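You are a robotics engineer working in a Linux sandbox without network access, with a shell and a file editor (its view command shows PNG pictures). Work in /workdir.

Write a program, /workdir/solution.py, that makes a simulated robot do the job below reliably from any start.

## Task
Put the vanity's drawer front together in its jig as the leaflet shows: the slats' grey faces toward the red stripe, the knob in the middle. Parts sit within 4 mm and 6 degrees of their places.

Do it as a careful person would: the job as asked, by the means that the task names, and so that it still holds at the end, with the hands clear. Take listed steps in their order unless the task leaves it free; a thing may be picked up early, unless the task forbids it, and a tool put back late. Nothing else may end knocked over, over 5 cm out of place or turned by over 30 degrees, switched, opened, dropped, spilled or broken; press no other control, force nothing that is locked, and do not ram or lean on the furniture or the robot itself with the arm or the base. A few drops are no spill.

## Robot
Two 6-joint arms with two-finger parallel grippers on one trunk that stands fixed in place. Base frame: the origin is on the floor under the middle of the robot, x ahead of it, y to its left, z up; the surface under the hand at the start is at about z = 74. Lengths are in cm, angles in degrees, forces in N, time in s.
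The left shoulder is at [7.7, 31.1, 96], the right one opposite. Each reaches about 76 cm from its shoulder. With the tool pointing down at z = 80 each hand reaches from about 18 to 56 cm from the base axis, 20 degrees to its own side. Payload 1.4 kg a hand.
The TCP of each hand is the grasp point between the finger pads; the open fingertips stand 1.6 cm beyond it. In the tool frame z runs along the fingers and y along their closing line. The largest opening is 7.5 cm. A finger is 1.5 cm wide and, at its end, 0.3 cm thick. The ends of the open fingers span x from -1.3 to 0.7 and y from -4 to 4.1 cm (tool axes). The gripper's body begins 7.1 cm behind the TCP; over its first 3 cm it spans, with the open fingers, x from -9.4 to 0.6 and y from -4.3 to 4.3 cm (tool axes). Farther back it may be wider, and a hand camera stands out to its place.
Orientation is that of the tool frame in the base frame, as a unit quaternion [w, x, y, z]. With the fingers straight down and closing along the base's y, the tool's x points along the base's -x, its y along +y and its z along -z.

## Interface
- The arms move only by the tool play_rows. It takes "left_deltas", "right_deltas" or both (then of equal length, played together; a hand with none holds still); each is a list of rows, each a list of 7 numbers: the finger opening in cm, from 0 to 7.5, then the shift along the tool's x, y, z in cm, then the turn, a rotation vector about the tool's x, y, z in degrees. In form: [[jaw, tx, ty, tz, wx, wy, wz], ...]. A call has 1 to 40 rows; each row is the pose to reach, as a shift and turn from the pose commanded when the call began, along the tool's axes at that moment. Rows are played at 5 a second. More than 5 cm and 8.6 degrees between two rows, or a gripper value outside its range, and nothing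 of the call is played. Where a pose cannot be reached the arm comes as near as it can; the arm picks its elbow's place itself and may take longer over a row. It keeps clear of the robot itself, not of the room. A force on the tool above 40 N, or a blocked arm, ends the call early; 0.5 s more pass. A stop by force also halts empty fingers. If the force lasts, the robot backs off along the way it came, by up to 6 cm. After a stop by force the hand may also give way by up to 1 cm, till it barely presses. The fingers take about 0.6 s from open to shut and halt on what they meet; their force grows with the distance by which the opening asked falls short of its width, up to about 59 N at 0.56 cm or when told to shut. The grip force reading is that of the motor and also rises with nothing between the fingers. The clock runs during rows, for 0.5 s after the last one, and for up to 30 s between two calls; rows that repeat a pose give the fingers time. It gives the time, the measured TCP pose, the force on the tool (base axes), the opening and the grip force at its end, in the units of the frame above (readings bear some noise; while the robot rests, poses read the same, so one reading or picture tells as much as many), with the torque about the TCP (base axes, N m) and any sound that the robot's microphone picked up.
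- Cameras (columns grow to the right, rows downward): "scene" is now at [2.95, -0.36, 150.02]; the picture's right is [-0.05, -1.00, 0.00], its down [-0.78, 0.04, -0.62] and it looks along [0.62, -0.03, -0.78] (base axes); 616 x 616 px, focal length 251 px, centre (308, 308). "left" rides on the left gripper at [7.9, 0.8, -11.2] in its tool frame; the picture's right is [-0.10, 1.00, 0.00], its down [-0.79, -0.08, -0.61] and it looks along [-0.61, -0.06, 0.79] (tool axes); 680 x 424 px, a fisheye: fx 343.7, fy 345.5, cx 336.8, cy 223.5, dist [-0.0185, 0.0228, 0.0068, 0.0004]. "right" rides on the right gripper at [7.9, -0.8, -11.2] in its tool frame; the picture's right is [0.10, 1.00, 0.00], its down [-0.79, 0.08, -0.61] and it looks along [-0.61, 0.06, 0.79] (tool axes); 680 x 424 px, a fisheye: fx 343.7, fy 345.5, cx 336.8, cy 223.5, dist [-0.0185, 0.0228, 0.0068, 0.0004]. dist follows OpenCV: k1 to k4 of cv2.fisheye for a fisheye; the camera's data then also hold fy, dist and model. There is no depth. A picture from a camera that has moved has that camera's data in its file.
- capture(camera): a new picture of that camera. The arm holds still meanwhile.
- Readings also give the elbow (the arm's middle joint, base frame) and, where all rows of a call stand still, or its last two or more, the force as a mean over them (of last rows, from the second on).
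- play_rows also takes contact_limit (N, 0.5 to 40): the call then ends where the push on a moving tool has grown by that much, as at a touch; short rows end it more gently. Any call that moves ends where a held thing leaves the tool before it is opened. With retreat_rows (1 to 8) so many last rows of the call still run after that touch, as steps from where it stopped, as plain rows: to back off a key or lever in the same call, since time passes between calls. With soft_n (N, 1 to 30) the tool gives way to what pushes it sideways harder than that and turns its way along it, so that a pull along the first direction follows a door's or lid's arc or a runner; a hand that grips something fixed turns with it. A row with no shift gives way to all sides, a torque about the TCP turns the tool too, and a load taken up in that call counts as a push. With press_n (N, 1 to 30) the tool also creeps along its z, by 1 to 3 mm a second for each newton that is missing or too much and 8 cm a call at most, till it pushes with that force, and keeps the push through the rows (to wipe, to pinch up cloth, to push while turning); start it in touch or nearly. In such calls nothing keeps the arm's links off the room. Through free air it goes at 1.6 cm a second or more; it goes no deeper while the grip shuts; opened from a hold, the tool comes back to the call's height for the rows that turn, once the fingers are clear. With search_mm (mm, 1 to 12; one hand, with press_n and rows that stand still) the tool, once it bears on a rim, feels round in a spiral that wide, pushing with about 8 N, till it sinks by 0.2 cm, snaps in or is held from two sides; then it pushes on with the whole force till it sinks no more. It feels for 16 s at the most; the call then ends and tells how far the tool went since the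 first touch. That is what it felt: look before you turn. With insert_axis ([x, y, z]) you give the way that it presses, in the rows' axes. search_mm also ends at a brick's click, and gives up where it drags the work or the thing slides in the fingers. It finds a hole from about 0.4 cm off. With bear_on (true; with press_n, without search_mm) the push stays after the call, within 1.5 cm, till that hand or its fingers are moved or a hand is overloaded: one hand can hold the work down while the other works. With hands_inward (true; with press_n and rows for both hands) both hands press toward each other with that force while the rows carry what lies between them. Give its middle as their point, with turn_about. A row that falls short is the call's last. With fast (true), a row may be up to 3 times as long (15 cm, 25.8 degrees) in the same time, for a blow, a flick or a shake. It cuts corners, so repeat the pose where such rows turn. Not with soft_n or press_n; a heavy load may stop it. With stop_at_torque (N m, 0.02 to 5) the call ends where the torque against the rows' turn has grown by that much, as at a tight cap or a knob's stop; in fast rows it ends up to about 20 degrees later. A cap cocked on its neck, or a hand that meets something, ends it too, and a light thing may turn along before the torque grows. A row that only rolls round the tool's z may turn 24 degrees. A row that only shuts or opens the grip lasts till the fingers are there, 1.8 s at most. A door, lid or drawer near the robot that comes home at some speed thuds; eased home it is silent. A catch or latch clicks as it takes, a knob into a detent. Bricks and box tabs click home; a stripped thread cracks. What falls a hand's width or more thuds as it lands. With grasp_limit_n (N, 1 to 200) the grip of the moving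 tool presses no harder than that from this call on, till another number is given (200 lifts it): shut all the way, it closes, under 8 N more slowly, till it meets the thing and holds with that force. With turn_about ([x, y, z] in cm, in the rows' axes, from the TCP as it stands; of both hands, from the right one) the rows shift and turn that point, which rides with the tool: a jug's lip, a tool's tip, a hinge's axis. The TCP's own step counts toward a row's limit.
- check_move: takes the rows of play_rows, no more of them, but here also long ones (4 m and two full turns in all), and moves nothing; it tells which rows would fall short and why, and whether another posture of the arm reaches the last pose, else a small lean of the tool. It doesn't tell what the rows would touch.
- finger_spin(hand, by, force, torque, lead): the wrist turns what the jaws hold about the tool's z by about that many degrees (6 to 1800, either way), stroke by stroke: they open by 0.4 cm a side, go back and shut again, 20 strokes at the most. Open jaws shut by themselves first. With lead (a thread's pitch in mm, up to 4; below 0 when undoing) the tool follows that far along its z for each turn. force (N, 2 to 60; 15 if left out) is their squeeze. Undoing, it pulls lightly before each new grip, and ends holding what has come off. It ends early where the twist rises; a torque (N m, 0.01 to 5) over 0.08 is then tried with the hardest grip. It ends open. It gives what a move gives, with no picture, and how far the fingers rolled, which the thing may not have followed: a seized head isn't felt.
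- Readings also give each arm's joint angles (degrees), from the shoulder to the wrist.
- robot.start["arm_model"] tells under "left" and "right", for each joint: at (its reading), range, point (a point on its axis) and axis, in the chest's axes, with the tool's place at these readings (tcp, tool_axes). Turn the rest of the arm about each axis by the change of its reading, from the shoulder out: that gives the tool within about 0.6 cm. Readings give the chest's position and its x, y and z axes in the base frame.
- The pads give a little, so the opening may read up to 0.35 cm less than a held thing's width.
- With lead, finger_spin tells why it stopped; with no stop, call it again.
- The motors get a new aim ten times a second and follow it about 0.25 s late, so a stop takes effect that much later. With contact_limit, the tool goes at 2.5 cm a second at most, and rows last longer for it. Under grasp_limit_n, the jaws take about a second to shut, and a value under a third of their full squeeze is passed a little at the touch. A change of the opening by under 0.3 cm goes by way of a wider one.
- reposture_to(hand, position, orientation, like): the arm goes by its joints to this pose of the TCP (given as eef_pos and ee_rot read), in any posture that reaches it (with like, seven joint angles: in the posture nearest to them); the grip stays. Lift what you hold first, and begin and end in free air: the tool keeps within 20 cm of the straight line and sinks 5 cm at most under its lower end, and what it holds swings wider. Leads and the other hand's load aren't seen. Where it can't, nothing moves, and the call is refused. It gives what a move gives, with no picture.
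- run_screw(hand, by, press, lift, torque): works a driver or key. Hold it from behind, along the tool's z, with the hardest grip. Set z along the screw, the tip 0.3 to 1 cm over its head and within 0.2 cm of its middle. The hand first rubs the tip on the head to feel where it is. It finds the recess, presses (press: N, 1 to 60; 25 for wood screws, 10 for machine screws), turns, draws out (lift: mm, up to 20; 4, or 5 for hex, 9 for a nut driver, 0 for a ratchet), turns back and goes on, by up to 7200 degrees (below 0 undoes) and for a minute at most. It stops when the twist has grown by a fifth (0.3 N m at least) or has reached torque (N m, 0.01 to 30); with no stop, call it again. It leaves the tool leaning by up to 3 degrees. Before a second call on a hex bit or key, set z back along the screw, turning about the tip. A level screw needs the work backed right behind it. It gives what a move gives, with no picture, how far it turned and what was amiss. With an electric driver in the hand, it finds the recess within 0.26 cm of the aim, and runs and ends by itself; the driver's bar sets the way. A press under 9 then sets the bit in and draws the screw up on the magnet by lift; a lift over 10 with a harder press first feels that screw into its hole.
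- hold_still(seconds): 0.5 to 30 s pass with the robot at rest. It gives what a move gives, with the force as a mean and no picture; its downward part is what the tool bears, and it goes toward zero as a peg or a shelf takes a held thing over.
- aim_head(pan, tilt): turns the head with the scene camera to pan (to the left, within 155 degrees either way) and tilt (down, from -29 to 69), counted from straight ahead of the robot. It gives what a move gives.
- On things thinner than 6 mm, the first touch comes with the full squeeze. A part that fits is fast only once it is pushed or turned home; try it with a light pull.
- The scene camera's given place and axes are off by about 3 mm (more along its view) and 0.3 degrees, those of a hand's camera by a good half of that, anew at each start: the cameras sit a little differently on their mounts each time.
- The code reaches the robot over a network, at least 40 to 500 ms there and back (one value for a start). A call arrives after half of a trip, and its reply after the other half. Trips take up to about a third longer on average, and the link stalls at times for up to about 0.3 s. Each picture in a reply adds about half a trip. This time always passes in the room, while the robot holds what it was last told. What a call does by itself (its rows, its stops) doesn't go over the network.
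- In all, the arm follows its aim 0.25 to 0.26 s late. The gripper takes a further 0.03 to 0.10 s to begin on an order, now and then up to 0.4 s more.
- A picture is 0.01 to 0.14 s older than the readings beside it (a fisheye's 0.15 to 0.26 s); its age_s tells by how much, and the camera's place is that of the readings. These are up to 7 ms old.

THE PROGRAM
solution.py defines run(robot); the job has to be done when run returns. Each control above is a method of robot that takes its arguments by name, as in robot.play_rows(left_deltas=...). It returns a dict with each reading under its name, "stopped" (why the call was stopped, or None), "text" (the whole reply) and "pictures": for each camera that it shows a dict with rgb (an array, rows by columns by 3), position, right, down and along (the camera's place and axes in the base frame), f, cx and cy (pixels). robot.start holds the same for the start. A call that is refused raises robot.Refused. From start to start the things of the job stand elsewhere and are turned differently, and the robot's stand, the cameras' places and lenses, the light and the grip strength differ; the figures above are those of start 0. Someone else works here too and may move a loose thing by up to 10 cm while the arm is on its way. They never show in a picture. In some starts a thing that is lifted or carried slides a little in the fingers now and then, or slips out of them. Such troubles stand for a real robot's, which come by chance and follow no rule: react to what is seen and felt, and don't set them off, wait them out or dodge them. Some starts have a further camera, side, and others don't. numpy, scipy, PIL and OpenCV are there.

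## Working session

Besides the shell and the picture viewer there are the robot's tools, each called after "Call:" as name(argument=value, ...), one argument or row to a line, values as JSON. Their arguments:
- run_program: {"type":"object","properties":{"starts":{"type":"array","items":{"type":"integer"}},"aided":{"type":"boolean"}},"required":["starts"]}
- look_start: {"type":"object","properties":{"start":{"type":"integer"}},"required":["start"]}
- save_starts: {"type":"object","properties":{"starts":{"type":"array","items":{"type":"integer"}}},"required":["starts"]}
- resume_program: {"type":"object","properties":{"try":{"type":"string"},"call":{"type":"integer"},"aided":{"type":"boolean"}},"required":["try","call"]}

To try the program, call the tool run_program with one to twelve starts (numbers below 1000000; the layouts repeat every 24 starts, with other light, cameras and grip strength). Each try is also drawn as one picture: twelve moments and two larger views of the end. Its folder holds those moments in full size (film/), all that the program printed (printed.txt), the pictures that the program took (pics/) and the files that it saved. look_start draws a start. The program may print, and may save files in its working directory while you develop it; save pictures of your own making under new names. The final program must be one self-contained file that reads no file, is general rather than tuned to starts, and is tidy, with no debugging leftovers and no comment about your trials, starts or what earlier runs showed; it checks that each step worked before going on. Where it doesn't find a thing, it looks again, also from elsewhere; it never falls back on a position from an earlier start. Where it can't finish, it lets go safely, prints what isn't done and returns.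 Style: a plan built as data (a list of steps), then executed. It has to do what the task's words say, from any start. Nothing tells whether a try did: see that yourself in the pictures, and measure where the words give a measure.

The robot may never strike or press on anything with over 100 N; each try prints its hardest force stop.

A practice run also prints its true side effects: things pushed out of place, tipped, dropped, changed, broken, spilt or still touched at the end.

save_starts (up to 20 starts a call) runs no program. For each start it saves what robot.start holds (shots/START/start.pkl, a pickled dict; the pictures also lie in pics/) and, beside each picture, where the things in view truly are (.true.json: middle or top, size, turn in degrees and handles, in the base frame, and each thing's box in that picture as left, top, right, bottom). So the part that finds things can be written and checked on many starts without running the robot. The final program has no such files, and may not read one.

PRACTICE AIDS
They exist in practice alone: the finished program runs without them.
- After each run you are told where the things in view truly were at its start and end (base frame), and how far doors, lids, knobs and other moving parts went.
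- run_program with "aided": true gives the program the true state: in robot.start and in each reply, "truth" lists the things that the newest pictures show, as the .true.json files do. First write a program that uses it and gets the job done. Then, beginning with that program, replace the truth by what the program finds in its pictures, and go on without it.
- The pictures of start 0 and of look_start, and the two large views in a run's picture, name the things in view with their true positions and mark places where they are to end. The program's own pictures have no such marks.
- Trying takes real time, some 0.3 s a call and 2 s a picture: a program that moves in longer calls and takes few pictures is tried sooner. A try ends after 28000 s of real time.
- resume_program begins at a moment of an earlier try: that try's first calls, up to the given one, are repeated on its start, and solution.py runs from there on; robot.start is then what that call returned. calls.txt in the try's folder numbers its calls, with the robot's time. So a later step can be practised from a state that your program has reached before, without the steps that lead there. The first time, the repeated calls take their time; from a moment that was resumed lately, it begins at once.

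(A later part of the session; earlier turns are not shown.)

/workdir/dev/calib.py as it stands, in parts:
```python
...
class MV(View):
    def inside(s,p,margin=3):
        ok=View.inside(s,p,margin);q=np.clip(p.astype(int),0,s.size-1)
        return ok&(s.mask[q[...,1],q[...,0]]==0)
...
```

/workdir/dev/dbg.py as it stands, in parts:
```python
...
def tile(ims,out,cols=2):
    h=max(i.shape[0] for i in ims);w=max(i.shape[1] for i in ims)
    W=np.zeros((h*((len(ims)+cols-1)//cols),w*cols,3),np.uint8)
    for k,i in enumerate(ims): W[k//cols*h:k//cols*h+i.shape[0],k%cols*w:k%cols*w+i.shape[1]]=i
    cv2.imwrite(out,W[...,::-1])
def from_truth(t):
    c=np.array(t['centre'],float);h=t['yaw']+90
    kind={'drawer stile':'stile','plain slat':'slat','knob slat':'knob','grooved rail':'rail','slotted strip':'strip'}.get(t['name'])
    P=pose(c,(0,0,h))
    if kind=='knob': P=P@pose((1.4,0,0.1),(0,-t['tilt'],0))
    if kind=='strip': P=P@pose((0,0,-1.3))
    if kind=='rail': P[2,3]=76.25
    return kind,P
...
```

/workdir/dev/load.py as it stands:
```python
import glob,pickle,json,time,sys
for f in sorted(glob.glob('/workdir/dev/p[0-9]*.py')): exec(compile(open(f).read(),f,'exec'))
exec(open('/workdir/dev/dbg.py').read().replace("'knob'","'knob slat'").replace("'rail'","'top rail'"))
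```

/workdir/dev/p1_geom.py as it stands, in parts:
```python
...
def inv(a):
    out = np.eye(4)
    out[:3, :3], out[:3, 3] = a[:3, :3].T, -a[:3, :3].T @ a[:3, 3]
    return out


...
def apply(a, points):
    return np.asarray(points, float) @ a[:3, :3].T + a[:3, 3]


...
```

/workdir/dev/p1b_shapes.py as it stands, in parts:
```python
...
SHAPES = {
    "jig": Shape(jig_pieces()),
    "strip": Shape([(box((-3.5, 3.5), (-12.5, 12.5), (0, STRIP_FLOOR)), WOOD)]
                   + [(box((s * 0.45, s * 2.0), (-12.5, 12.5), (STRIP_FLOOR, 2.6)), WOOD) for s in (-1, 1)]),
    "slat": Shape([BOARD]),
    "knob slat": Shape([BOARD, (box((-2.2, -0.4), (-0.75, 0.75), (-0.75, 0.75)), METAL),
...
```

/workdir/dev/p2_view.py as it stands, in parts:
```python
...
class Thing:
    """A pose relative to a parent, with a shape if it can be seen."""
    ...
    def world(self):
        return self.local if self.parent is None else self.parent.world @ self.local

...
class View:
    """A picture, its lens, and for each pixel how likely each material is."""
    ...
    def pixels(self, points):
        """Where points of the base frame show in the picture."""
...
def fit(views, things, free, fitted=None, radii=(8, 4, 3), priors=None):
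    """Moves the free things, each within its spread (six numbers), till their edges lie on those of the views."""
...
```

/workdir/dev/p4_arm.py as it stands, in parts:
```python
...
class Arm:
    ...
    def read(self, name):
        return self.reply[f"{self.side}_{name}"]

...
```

Call:
run_program(
  starts=[3,5,8,9,10,11],
  aided=true,
)

```text
start 3: the program ran to its end; ended at 61 s after 24 calls; force stops 0; side effects: none; picture: runs/007_start3/film.png
truly, at the start (base frame, cm): drawer stile middle [54.5, 21.1, 80.1], turned -89.0 degrees; plain slat middle [54.5, 27.6, 80.1], turned -89.0 degrees; plain slat middle [54.3, 40.3, 80.1], turned -89.0 degrees; knob slat middle [52.8, 34.1, 80.0], turned -89.0 degrees; plain slat middle [58.4, -21.4, 80.1], turned -81.0 degrees; plain slat middle [60.7, -35.2, 80.1], turned -81.0 degrees; drawer stile middle [59.5, -28.3, 80.1], turned -81.0 degrees; grooved rail middle [33.1, -23.0, 76.2], turned -105.0 degrees; slotted strip middle [54.4, 30.6, 75.3], turned -89.0 degrees
truly, at the end (base frame, cm): drawer stile middle [54.5, 21.1, 80.1], turned -89.0 degrees; plain slat middle [54.5, 27.6, 80.1], turned -89.0 degrees; plain slat middle [54.3, 40.3, 80.1], turned -89.0 degrees; knob slat middle [52.8, 34.1, 80.0], turned -89.0 degrees; plain slat middle [58.4, -21.4, 80.1], turned -81.0 degrees; plain slat middle [60.7, -35.2, 80.1], turned -81.0 degrees; drawer stile middle [59.5, -28.3, 80.1], turned -81.0 degrees; grooved rail middle [33.1, -23.0, 76.2], turned -105.0 degrees; slotted strip middle [54.4, 30.6, 75.3], turned -89.0 degrees; slotted strip middle [59.8, -30.3, 75.3], turned -81.0 degrees
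left lag [ 0.28  0.22 -0.21  0.02  0.73  0.42]
  lag 1 [ 0.25  0.34 -0.33  0.31  0.4   0.23] [0.1, -0.1, -0.5]
  lag -1 [-0.17 -0.66  0.53 -0.55 -0.38 -0.27] [0.9, -0.1, 1.0]
  lag 1 [ 0.18  0.3  -0.42  0.56  0.38  0.42] [-1.2, 1.6, -0.5]
  lag -1 [-0.19 -0.54  0.42 -0.33 -0.5  -0.35] [-0.3, -0.7, 0.2]
 friction [0.2  0.46 0.42 0.44 0.41 0.32] sag [ 0.02 -0.14  0.05 -0.   -0.02  0.01]
  dither [-0.02  0.06 -0.04  0.17 -0.07 -0.13] [-0.05  0.02 -0.05  0.09  0.2  -0.12]
  dither [ 0.07 -0.02  0.01  0.13  0.01 -0.07] [-0.07 -0.02 -0.01  0.09  0.1  -0.12]
  dither [-0.07  0.01  0.08 -0.07  0.02 -0.05] [ 0.01  0.06 -0.04  0.05  0.01  0.04]
  ff [ 0.09  0.18 -0.22 -0.1   0.2  -0.17] [ 0.13 -0.04  0.05  0.2  -0.19 -0.12]
  ff [ 0.13  0.15  0.28 -0.3  -0.03 -0.33] [-0.02 -0.07 -0.21  0.21  0.14 -0.42]
  ff [-0.05 -0.17 -0.13  0.11 -0.29 -0.08] [-0.01 -0.04  0.16 -0.25 -0.1  -0.17]
right lag [ 0.31  0.66 -0.47 -0.02  0.82  0.45]
  lag 1 [ 0.14  0.39 -0.37  0.28  0.34  0.13] [-1.0, -0.5, 0.0]
  lag -1 [-0.33 -0.43  0.48 -0.63 -0.58 -0.23] [0.7, 0.8, -0.3]
  lag 1 [ 0.15  0.54 -0.42  0.33  0.41  0.14] [-0.2, -0.7, -0.9]
  lag -1 [-0.22 -0.25 -0.01 -0.13 -0.34 -0.18] [0.0, 1.2, 0.1]
 friction [0.21 0.4  0.32 0.34 0.42 0.17] sag [-0.07  0.06 -0.08 -0.04 -0.04 -0.04]
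  dither [-0.   -0.13 -0.03 -0.01  0.22  0.04] [ 0.03 -0.05  0.1  -0.09 -0.22 -0.15]
  dither [ 0.06 -0.02  0.2  -0.27 -0.05 -0.16] [ 0.    0.05 -0.06 -0.01 -0.07  0.22]
  dither [ 0.02 -0.01  0.11 -0.14  0.22  0.12] [ 0.02 -0.04 -0.03 -0.09 -0.1  -0.2 ]
  ff [ 0.03  0.08  0.25 -0.41  0.07 -0.3 ] [ 0.05 -0.01 -0.13 -0.2  -0.11  0.23]
  ff [ 0.06  0.05 -0.21  0.31  0.07 -0.06] [-0.04  0.    0.04 -0.15  0.13  0.07]
  ff [ 0.13 -0.02  0.28 -0.13 -0.19 -0.05] [-0.11  0.11 -0.14  0.07  0.18  0.28]

start 5: the program crashed; ended at 27 s after 13 calls; force stops 0; side effects: none; picture: runs/007_start5/film.png
truly, at the start (base frame, cm): drawer stile middle [37.9, 11.4, 80.1], turned -114.0 degrees; plain slat middle [40.6, 17.3, 80.1], turned -114.0 degrees; plain slat middle [45.7, 28.9, 80.1], turned -114.0 degrees; knob slat middle [41.8, 23.9, 80.0], turned -114.0 degrees; plain slat middle [56.6, -25.6, 80.1], turned -71.0 degrees; plain slat middle [61.2, -38.8, 80.1], turned -71.0 degrees; drawer stile middle [58.9, -32.2, 80.1], turned -71.0 degrees; grooved rail middle [36.5, -35.0, 76.2], turned -122.0 degrees; slotted strip middle [41.8, 20.1, 75.3], turned -114.0 degrees; slotted strip middle [59.6, -34.1, 75.3], turned -71.0 degrees
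truly, at the end (base frame, cm): drawer stile middle [37.9, 11.4, 80.1], turned -114.0 degrees; plain slat middle [40.6, 17.3, 80.1], turned -114.0 degrees; plain slat middle [45.7, 28.9, 80.1], turned -114.0 degrees; knob slat middle [41.8, 23.9, 80.0], turned -114.0 degrees; plain slat middle [56.6, -25.6, 80.1], turned -71.0 degrees; plain slat middle [61.2, -38.8, 80.1], turned -71.0 degrees; drawer stile middle [58.9, -32.2, 80.1], turned -71.0 degrees; grooved rail middle [36.5, -35.0, 76.2], turned -122.0 degrees; slotted strip middle [41.8, 20.1, 75.3], turned -114.0 degrees; slotted strip middle [59.6, -34.1, 75.3], turned -71.0 degrees
left lag [ 0.42  0.13 -0.16 -0.3   0.47  0.24]
  lag 1 [ 0.1   0.41 -0.46  0.54  0.13  0.17] [-0.1, 1.5, 1.4]
  lag -1 [-0.18 -0.69  0.56 -0.69 -0.46 -0.27] [1.5, -0.7, 0.2]
  lag 1 [ 0.17  0.5  -0.56  0.58  0.19  0.35] [-0.8, 0.4, -0.2]
  lag -1 [-0.24 -0.73  0.62 -0.69 -0.39 -0.34] [0.7, 0.1, 0.2]
 friction [0.17 0.58 0.55 0.63 0.29 0.28] sag [-0.04 -0.13  0.04 -0.06 -0.13 -0.02]
  dither [ 0.02  0.05  0.04  0.03  0.23 -0.02] [-0.01  0.06 -0.05  0.24  0.04  0.09]
  dither [-0.01 -0.06  0.11  0.14 -0.01  0.21] [-0.09  0.02 -0.05 -0.06  0.17  0.17]
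  dither [ 0.03  0.08 -0.13  0.03 -0.02 -0.09] [ 0.03 -0.04  0.02  0.03 -0.01 -0.12]
  ff [ 0.09  0.41 -0.58 -0.05  0.09  0.27] [ 0.25 -0.16  0.11 -0.17 -0.24  0.18]
  ff [-0.08  0.35 -0.34 -0.6  -0.15 -0.28] [ 0.37 -0.13  0.08 -0.2  -0.5  -0.23]
  ff [ 0.2  -0.26  0.57  0.17  0.08  0.14] [-0.34  0.02 -0.2   0.18  0.42 -0.04]
Traceback (most recent call last):
  File "solution.py", line 564, in run
    a.play(p+[p[-1]]);q0=a.aim.copy()
    ~~~~~~^^^^^^^^^^^
  File "solution.py", line 527, in play
    self.update(self.robot.play_rows(**{f"{self.side}_deltas": rows}, **options))
                ~~~~~~~~~~~~~~~~~~~~^^^^^^^^^^^^^^^^^^^^^^^^^^^^^^^^^^^^^^^^^^^^
Refused: 7.52 is not a number from 0 to 7.5

start 8: the program crashed; ended at 26 s after 13 calls; force stops 0; side effects: none; picture: runs/007_start8/film.png
truly, at the start (base frame, cm): drawer stile middle [61.8, 7.1, 80.1], turned -79.0 degrees; plain slat middle [60.5, 13.5, 80.1], turned -79.0 degrees; plain slat middle [58.1, 26.0, 80.1], turned -79.0 degrees; knob slat middle [57.7, 19.6, 80.0], turned -79.0 degrees; plain slat middle [51.7, -29.8, 80.1], turned -87.0 degrees; plain slat middle [52.3, -43.7, 80.1], turned -87.0 degrees; drawer stile middle [52.0, -36.7, 80.1], turned -87.0 degrees; grooved rail middle [32.5, -34.7, 76.2], turned -89.0 degrees; slotted strip middle [52.1, -38.7, 75.3], turned -87.0 degrees
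truly, at the end (base frame, cm): drawer stile middle [61.8, 7.1, 80.1], turned -79.0 degrees; plain slat middle [60.5, 13.5, 80.1], turned -79.0 degrees; plain slat middle [58.1, 26.0, 80.1], turned -79.0 degrees; knob slat middle [57.7, 19.6, 80.0], turned -79.0 degrees; plain slat middle [51.7, -29.8, 80.1], turned -87.0 degrees; plain slat middle [52.3, -43.7, 80.1], turned -87.0 degrees; drawer stile middle [52.0, -36.7, 80.1], turned -87.0 degrees; grooved rail middle [32.5, -34.7, 76.2], turned -89.0 degrees; slotted strip middle [52.1, -38.7, 75.3], turned -87.0 degrees; slotted strip middle [59.9, 16.5, 75.3], turned -79.0 degrees
left lag [ 0.25 -0.03  0.31 -0.44  0.51  0.32]
  lag 1 [ 0.19  0.33 -0.13  0.07  0.26  0.2 ] [-0.3, 0.3, -0.7]
  lag -1 [-0.08 -0.37  0.37 -0.48 -0.22 -0.44] [0.8, 0.4, 0.5]
  lag 1 [ 0.32  0.43 -0.29  0.25  0.57  0.38] [-3.1, 2.1, -1.2]
  lag -1 [-0.17 -0.55  0.69 -0.94 -0.39 -0.4 ] [1.3, -1.1, 0.9]
 friction [0.19 0.42 0.37 0.43 0.36 0.35] sag [ 0.06 -0.04  0.16 -0.27  0.05 -0.07]
  dither [ 0.03  0.1  -0.2   0.28  0.05  0.29] [-0.02 -0.02  0.01 -0.05  0.17  0.24]
  dither [ 0.11 -0.    0.13  0.01  0.16  0.02] [-0.07 -0.   -0.08  0.16  0.09 -0.  ]
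  dither [-0.08  0.07 -0.04  0.01 -0.15  0.05] [ 0.02  0.   -0.02 -0.13  0.08  0.05]
  ff [-0.03  0.19 -0.33 -0.16  0.16  0.06] [ 0.22 -0.03  0.11 -0.02 -0.33  0.16]
  ff [-0.24  0.19 -0.37  0.11 -0.15  0.13] [ 0.15  0.04  0.08 -0.21 -0.02  0.28]
  ff [ 0.13  0.05 -0.11  0.39 -0.12  0.14] [-0.13 -0.08 -0.03 -0.04  0.34 -0.08]
Traceback (most recent call last):
  File "solution.py", line 564, in run
    a.play(p+[p[-1]]);q0=a.aim.copy()
    ~~~~~~^^^^^^^^^^^
  File "solution.py", line 527, in play
    self.update(self.robot.play_rows(**{f"{self.side}_deltas": rows}, **options))
                ~~~~~~~~~~~~~~~~~~~~^^^^^^^^^^^^^^^^^^^^^^^^^^^^^^^^^^^^^^^^^^^^
Refused: 7.51 is not a number from 0 to 7.5

start 9: the program crashed; ended at 0 s after 1 calls; force stops 0; side effects: none; picture: runs/007_start9/film.png
truly, at the start (base frame, cm): drawer stile middle [53.2, 12.5, 80.1], turned -66.0 degrees; plain slat middle [50.5, 18.4, 80.1], turned -66.0 degrees; plain slat middle [45.2, 30.0, 80.1], turned -66.0 degrees; knob slat middle [46.3, 23.7, 80.0], turned -66.0 degrees; plain slat middle [56.8, -20.7, 80.1], turned -94.0 degrees; plain slat middle [55.9, -34.7, 80.1], turned -94.0 degrees; drawer stile middle [56.4, -27.7, 80.1], turned -94.0 degrees; grooved rail middle [40.3, -30.3, 76.2], turned -76.0 degrees; slotted strip middle [49.2, 21.1, 75.3], turned -66.0 degrees; slotted strip middle [56.3, -29.7, 75.3], turned -94.0 degrees
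truly, at the end (base frame, cm): drawer stile middle [53.2, 12.5, 80.1], turned -66.0 degrees; plain slat middle [50.5, 18.4, 80.1], turned -66.0 degrees; plain slat middle [45.2, 30.0, 80.1], turned -66.0 degrees; knob slat middle [46.3, 23.7, 80.0], turned -66.0 degrees; plain slat middle [56.8, -20.7, 80.1], turned -94.0 degrees; plain slat middle [55.9, -34.7, 80.1], turned -94.0 degrees; drawer stile middle [56.4, -27.7, 80.1], turned -94.0 degrees; grooved rail middle [40.3, -30.3, 76.2], turned -76.0 degrees; slotted strip middle [49.2, 21.1, 75.3], turned -66.0 degrees; slotted strip middle [56.3, -29.7, 75.3], turned -94.0 degrees
Traceback (most recent call last):
  File "solution.py", line 564, in run
    a.play(p+[p[-1]]);q0=a.aim.copy()
    ~~~~~~^^^^^^^^^^^
  File "solution.py", line 527, in play
    self.update(self.robot.play_rows(**{f"{self.side}_deltas": rows}, **options))
                ~~~~~~~~~~~~~~~~~~~~^^^^^^^^^^^^^^^^^^^^^^^^^^^^^^^^^^^^^^^^^^^^
Refused: 7.51 is not a number from 0 to 7.5

start 10: the program ran to its end; ended at 53 s after 24 calls; force stops 0; side effects: none; picture: runs/007_start10/film.png
truly, at the start (base frame, cm): drawer stile middle [51.5, 14.9, 80.1], turned -97.0 degrees; plain slat middle [52.4, 21.4, 80.1], turned -97.0 degrees; plain slat middle [54.0, 34.0, 80.1], turned -97.0 degrees; knob slat middle [51.6, 28.0, 80.0], turned -97.0 degrees; plain slat middle [62.2, -15.8, 80.1], turned -114.0 degrees; plain slat middle [56.5, -28.6, 80.1], turned -114.0 degrees; drawer stile middle [59.4, -22.2, 80.1], turned -114.0 degrees; grooved rail middle [44.1, -28.4, 76.2], turned -79.0 degrees; slotted strip middle [52.8, 24.4, 75.3], turned -97.0 degrees; slotted strip middle [58.6, -24.0, 75.3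], turned -114.0 degrees
truly, at the end (base frame, cm): drawer stile middle [51.5, 14.9, 80.1], turned -97.0 degrees; plain slat middle [52.4, 21.4, 80.1], turned -97.0 degrees; plain slat middle [54.0, 34.0, 80.1], turned -97.0 degrees; knob slat middle [51.6, 28.0, 80.0], turned -97.0 degrees; plain slat middle [62.2, -15.8, 80.1], turned -114.0 degrees; plain slat middle [56.5, -28.6, 80.1], turned -114.0 degrees; drawer stile middle [59.4, -22.2, 80.1], turned -114.0 degrees; grooved rail middle [44.1, -28.4, 76.2], turned -79.0 degrees; slotted strip middle [52.8, 24.4, 75.3], turned -97.0 degrees; slotted strip middle [58.6, -24.0, 75.3], turned -114.0 degrees
left lag [ 0.04  0.11  0.01 -0.51  0.26  0.28]
  lag 1 [ 0.19  0.39 -0.58  0.63  0.39  0.42] [-0.3, 1.2, -0.8]
  lag -1 [-0.34 -0.45  0.12 -0.11 -0.51 -0.61] [0.2, -0.3, 0.4]
  lag 1 [ 0.19  0.47 -0.58  0.56  0.43  0.17] [-0.9, 0.4, 0.5]
  lag -1 [-0.06 -0.78  0.69 -0.65 -0.18 -0.22] [0.8, -1.1, -0.2]
 friction [0.19 0.52 0.49 0.49 0.38 0.36] sag [-0.01 -0.09 -0.09  0.11  0.03 -0.06]
  dither [ 0.03  0.14 -0.1   0.03  0.23  0.3 ] [ 0.05  0.01 -0.02  0.04 -0.01  0.34]
  dither [-0.04  0.04  0.11 -0.1   0.03  0.17] [ 0.01  0.02 -0.07 -0.06  0.03  0.2 ]
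  dither [-0.05 -0.06  0.23 -0.19  0.17  0.37] [-0.    0.06 -0.06 -0.1  -0.07  0.44]
  ff [-0.02 -0.28  0.21 -0.29 -0.05  0.44] [ 0.01 -0.03  0.09 -0.42 -0.32  0.35]
  ff [-0.06  0.21  0.42  0.31  0.07 -0.23] [-0.23  0.18 -0.46  0.54  0.86 -0.07]
  ff [0.2  0.17 0.19 0.35 0.28 0.42] [-0.19 -0.02 -0.29  0.19  0.58  0.3 ]
right lag [ 0.17  0.06 -0.23 -0.19  0.4   0.25]
  lag 1 [ 0.18  0.22 -0.32  0.34  0.19 -0.04] [-1.3, -1.0, 0.1]
  lag -1 [-0.1  -0.69  0.76 -0.8  -0.55 -0.15] [0.5, 1.0, 0.8]
  lag 1 [ 0.28  0.44 -0.55  0.6   0.51  0.36] [-0.5, -0.2, -0.4]
  lag -1 [-0.   -0.34  0.22 -0.5  -0.14 -0.04] [1.2, 0.3, 0.6]
 friction [0.14 0.42 0.46 0.56 0.35 0.13] sag [ 0.09 -0.09  0.03 -0.09  0.    0.03]
  dither [-0.06  0.21 -0.15  0.3   0.03 -0.04] [-0.03 -0.07 -0.09 -0.17  0.33 -0.05]
  dither [-0.09  0.13 -0.19  0.21 -0.16 -0.03] [ 0.01 -0.02 -0.01  0.04  0.19  0.02]
  dither [-0.03  0.19 -0.21  0.13  0.03  0.13] [ 0.05 -0.   -0.01  0.01  0.09 -0.16]
  ff [-0.05  0.44  0.13 -0.42 -0.08  0.04] [ 0.12  0.04 -0.29  0.03  0.17 -0.04]
  ff [-0.04  0.05  0.04 -0.34  0.08 -0.01] [ 0.13 -0.    0.01  0.03 -0.27 -0.07]
  ff [-0.16  0.03 -0.04 -0.3  -0.11 -0.11] [ 0.15 -0.03  0.05  0.13 -0.25 -0.01]

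start 11: the program crashed; ended at 25 s after 13 calls; force stops 0; side effects: none; picture: runs/007_start11/film.png
truly, at the start (base frame, cm): drawer stile middle [58.4, 3.6, 80.1], turned -68.0 degrees; plain slat middle [56.0, 9.6, 80.1], turned -68.0 degrees; plain slat middle [51.3, 21.4, 80.1], turned -68.0 degrees; knob slat middle [52.1, 15.0, 80.0], turned -68.0 degrees; plain slat middle [54.5, -26.1, 80.1], turned -78.0 degrees; plain slat middle [57.5, -39.8, 80.1], turned -78.0 degrees; drawer stile middle [56.0, -33.0, 80.1], turned -78.0 degrees; grooved rail middle [35.9, -31.1, 76.2], turned -113.0 degrees; slotted strip middle [56.4, -34.9, 75.3], turned -78.0 degrees
truly, at the end (base frame, cm): drawer stile middle [58.4, 3.6, 80.1], turned -68.0 degrees; plain slat middle [56.0, 9.6, 80.1], turned -68.0 degrees; plain slat middle [51.3, 21.4, 80.1], turned -68.0 degrees; knob slat middle [52.1, 15.0, 80.0], turned -68.0 degrees; plain slat middle [54.5, -26.1, 80.1], turned -78.0 degrees; plain slat middle [57.5, -39.8, 80.1], turned -78.0 degrees; drawer stile middle [56.0, -33.0, 80.1], turned -78.0 degrees; grooved rail middle [35.9, -31.1, 76.2], turned -113.0 degrees; slotted strip middle [56.4, -34.9, 75.3], turned -78.0 degrees; slotted strip middle [54.9, 12.4, 75.3], turned -68.0 degrees
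left lag [ 0.23  0.57 -0.72  0.11  0.49  0.44]
  lag 1 [ 0.19  0.49 -0.37  0.43  0.27  0.23] [0.0, -0.5, -0.3]
  lag -1 [-0.26 -0.09 -0.03 -0.36 -0.6  -0.26] [0.2, -0.3, 1.2]
  lag 1 [ 0.15  0.64 -0.57  0.5   0.29  0.31] [-0.2, 0.7, 0.9]
  lag -1 [-0.2  -0.21  0.07 -0.24 -0.29 -0.41] [-0.1, -0.3, 0.8]
 friction [0.2  0.35 0.25 0.38 0.36 0.3 ] sag [-0.03  0.21 -0.23  0.08 -0.08 -0.03]
  dither [ 0.   -0.04  0.28 -0.18  0.06  0.2 ] [-0.04  0.02 -0.12 -0.05  0.04  0.19]
  dither [-0.07 -0.18  0.26 -0.06  0.05  0.02] [-0.07  0.09 -0.03  0.03  0.    0.12]
  dither [ 0.04 -0.22  0.18 -0.21  0.14  0.13] [ 0.01  0.    0.07 -0.06 -0.28  0.15]
  ff [ 0.05 -0.16 -0.17 -0.07 -0.03 -0.11] [ 0.07 -0.07  0.21 -0.12 -0.36 -0.16]
  ff [0.08 0.07 0.05 0.14 0.61 0.36] [-0.03  0.12 -0.08  0.37  0.05  0.54]
  ff [ 0.04 -0.17  0.07 -0.12  0.36  0.12] [ 0.04  0.06  0.1   0.12 -0.32  0.25]
Traceback (most recent call last):
  File "solution.py", line 564, in run
    a.play(p+[p[-1]]);q0=a.aim.copy()
    ~~~~~~^^^^^^^^^^^
  File "solution.py", line 527, in play
    self.update(self.robot.play_rows(**{f"{self.side}_deltas": rows}, **options))
                ~~~~~~~~~~~~~~~~~~~~^^^^^^^^^^^^^^^^^^^^^^^^^^^^^^^^^^^^^^^^^^^^
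Refused: 7.51 is not a number from 0 to 7.5
```

```bash
cd /workdir; cat > dev/t_knob.py <<'EOF'
exec(open('dev/load.py').read())
C=pickle.load(open('dev/cams.pkl','rb'))
tr=[from_truth(t) for t in json.load(open('shots/0/pics/000_scene.true.json'))['things']]
th=[Thing(SHAPES[k],P,name=k) for k,P in tr]
kn=[t for t in th if t.name=='knob slat'][0]
ims=[];V=[]
for c,r,c0,c1 in C:
    v=View(r['pictures'][c]);v.camera.local=c1
    p=v.pixels(apply(kn.world,(-2,0,0)));d=np.linalg.norm(c1[:3,3]-kn.world[:3,3])
    if v.inside(p,35) and d<30: V.append((v,p,apply(inv(kn.world),c1[:3,3])))
fit([v for v,_,_ in V],th,{kn:[.2,.2,.1,1,2,1]},[kn],radii=(5,3))
for v,p,cam in V[:6]:
    print(cam);S=5
    im=cv2.resize(np.clip(v.rgb*1.3,0,255).astype(np.uint8),None,fx=S,fy=S,interpolation=cv2.INTER_CUBIC)
    a=np.linspace(0,2*np.pi,40)
    for x,rr,col in((-2.65,1.3,(255,0,255)),(-.4,.7,(0,255,255)),(-3.2,.05,(255,0,0))):
        q=(v.pixels(apply(kn.world,np.c_[a*0+x,rr*np.cos(a),rr*np.sin(a)]))+.5)*S-.5
        for u in q: cv2.circle(im,tuple(u.astype(int)),1,col,-1)
    x,y=(p*S).astype(int);im=cv2.copyMakeBorder(im,250,250,250,250,0)
    ims.append(im[y:y+500,x:x+500][::-1,::-1])
tile(ims,'v/a.png',3)
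EOF
python3 dev/t_knob.py
```

```text
[-8.34 -6.91 21.46]
[ -7.07 -11.29  17.82]
[-11.85 -11.38  12.17]
[-16.14  -9.3    6.15]
[-13.7    1.15  13.06]
[-8.94  1.51 19.34]
```

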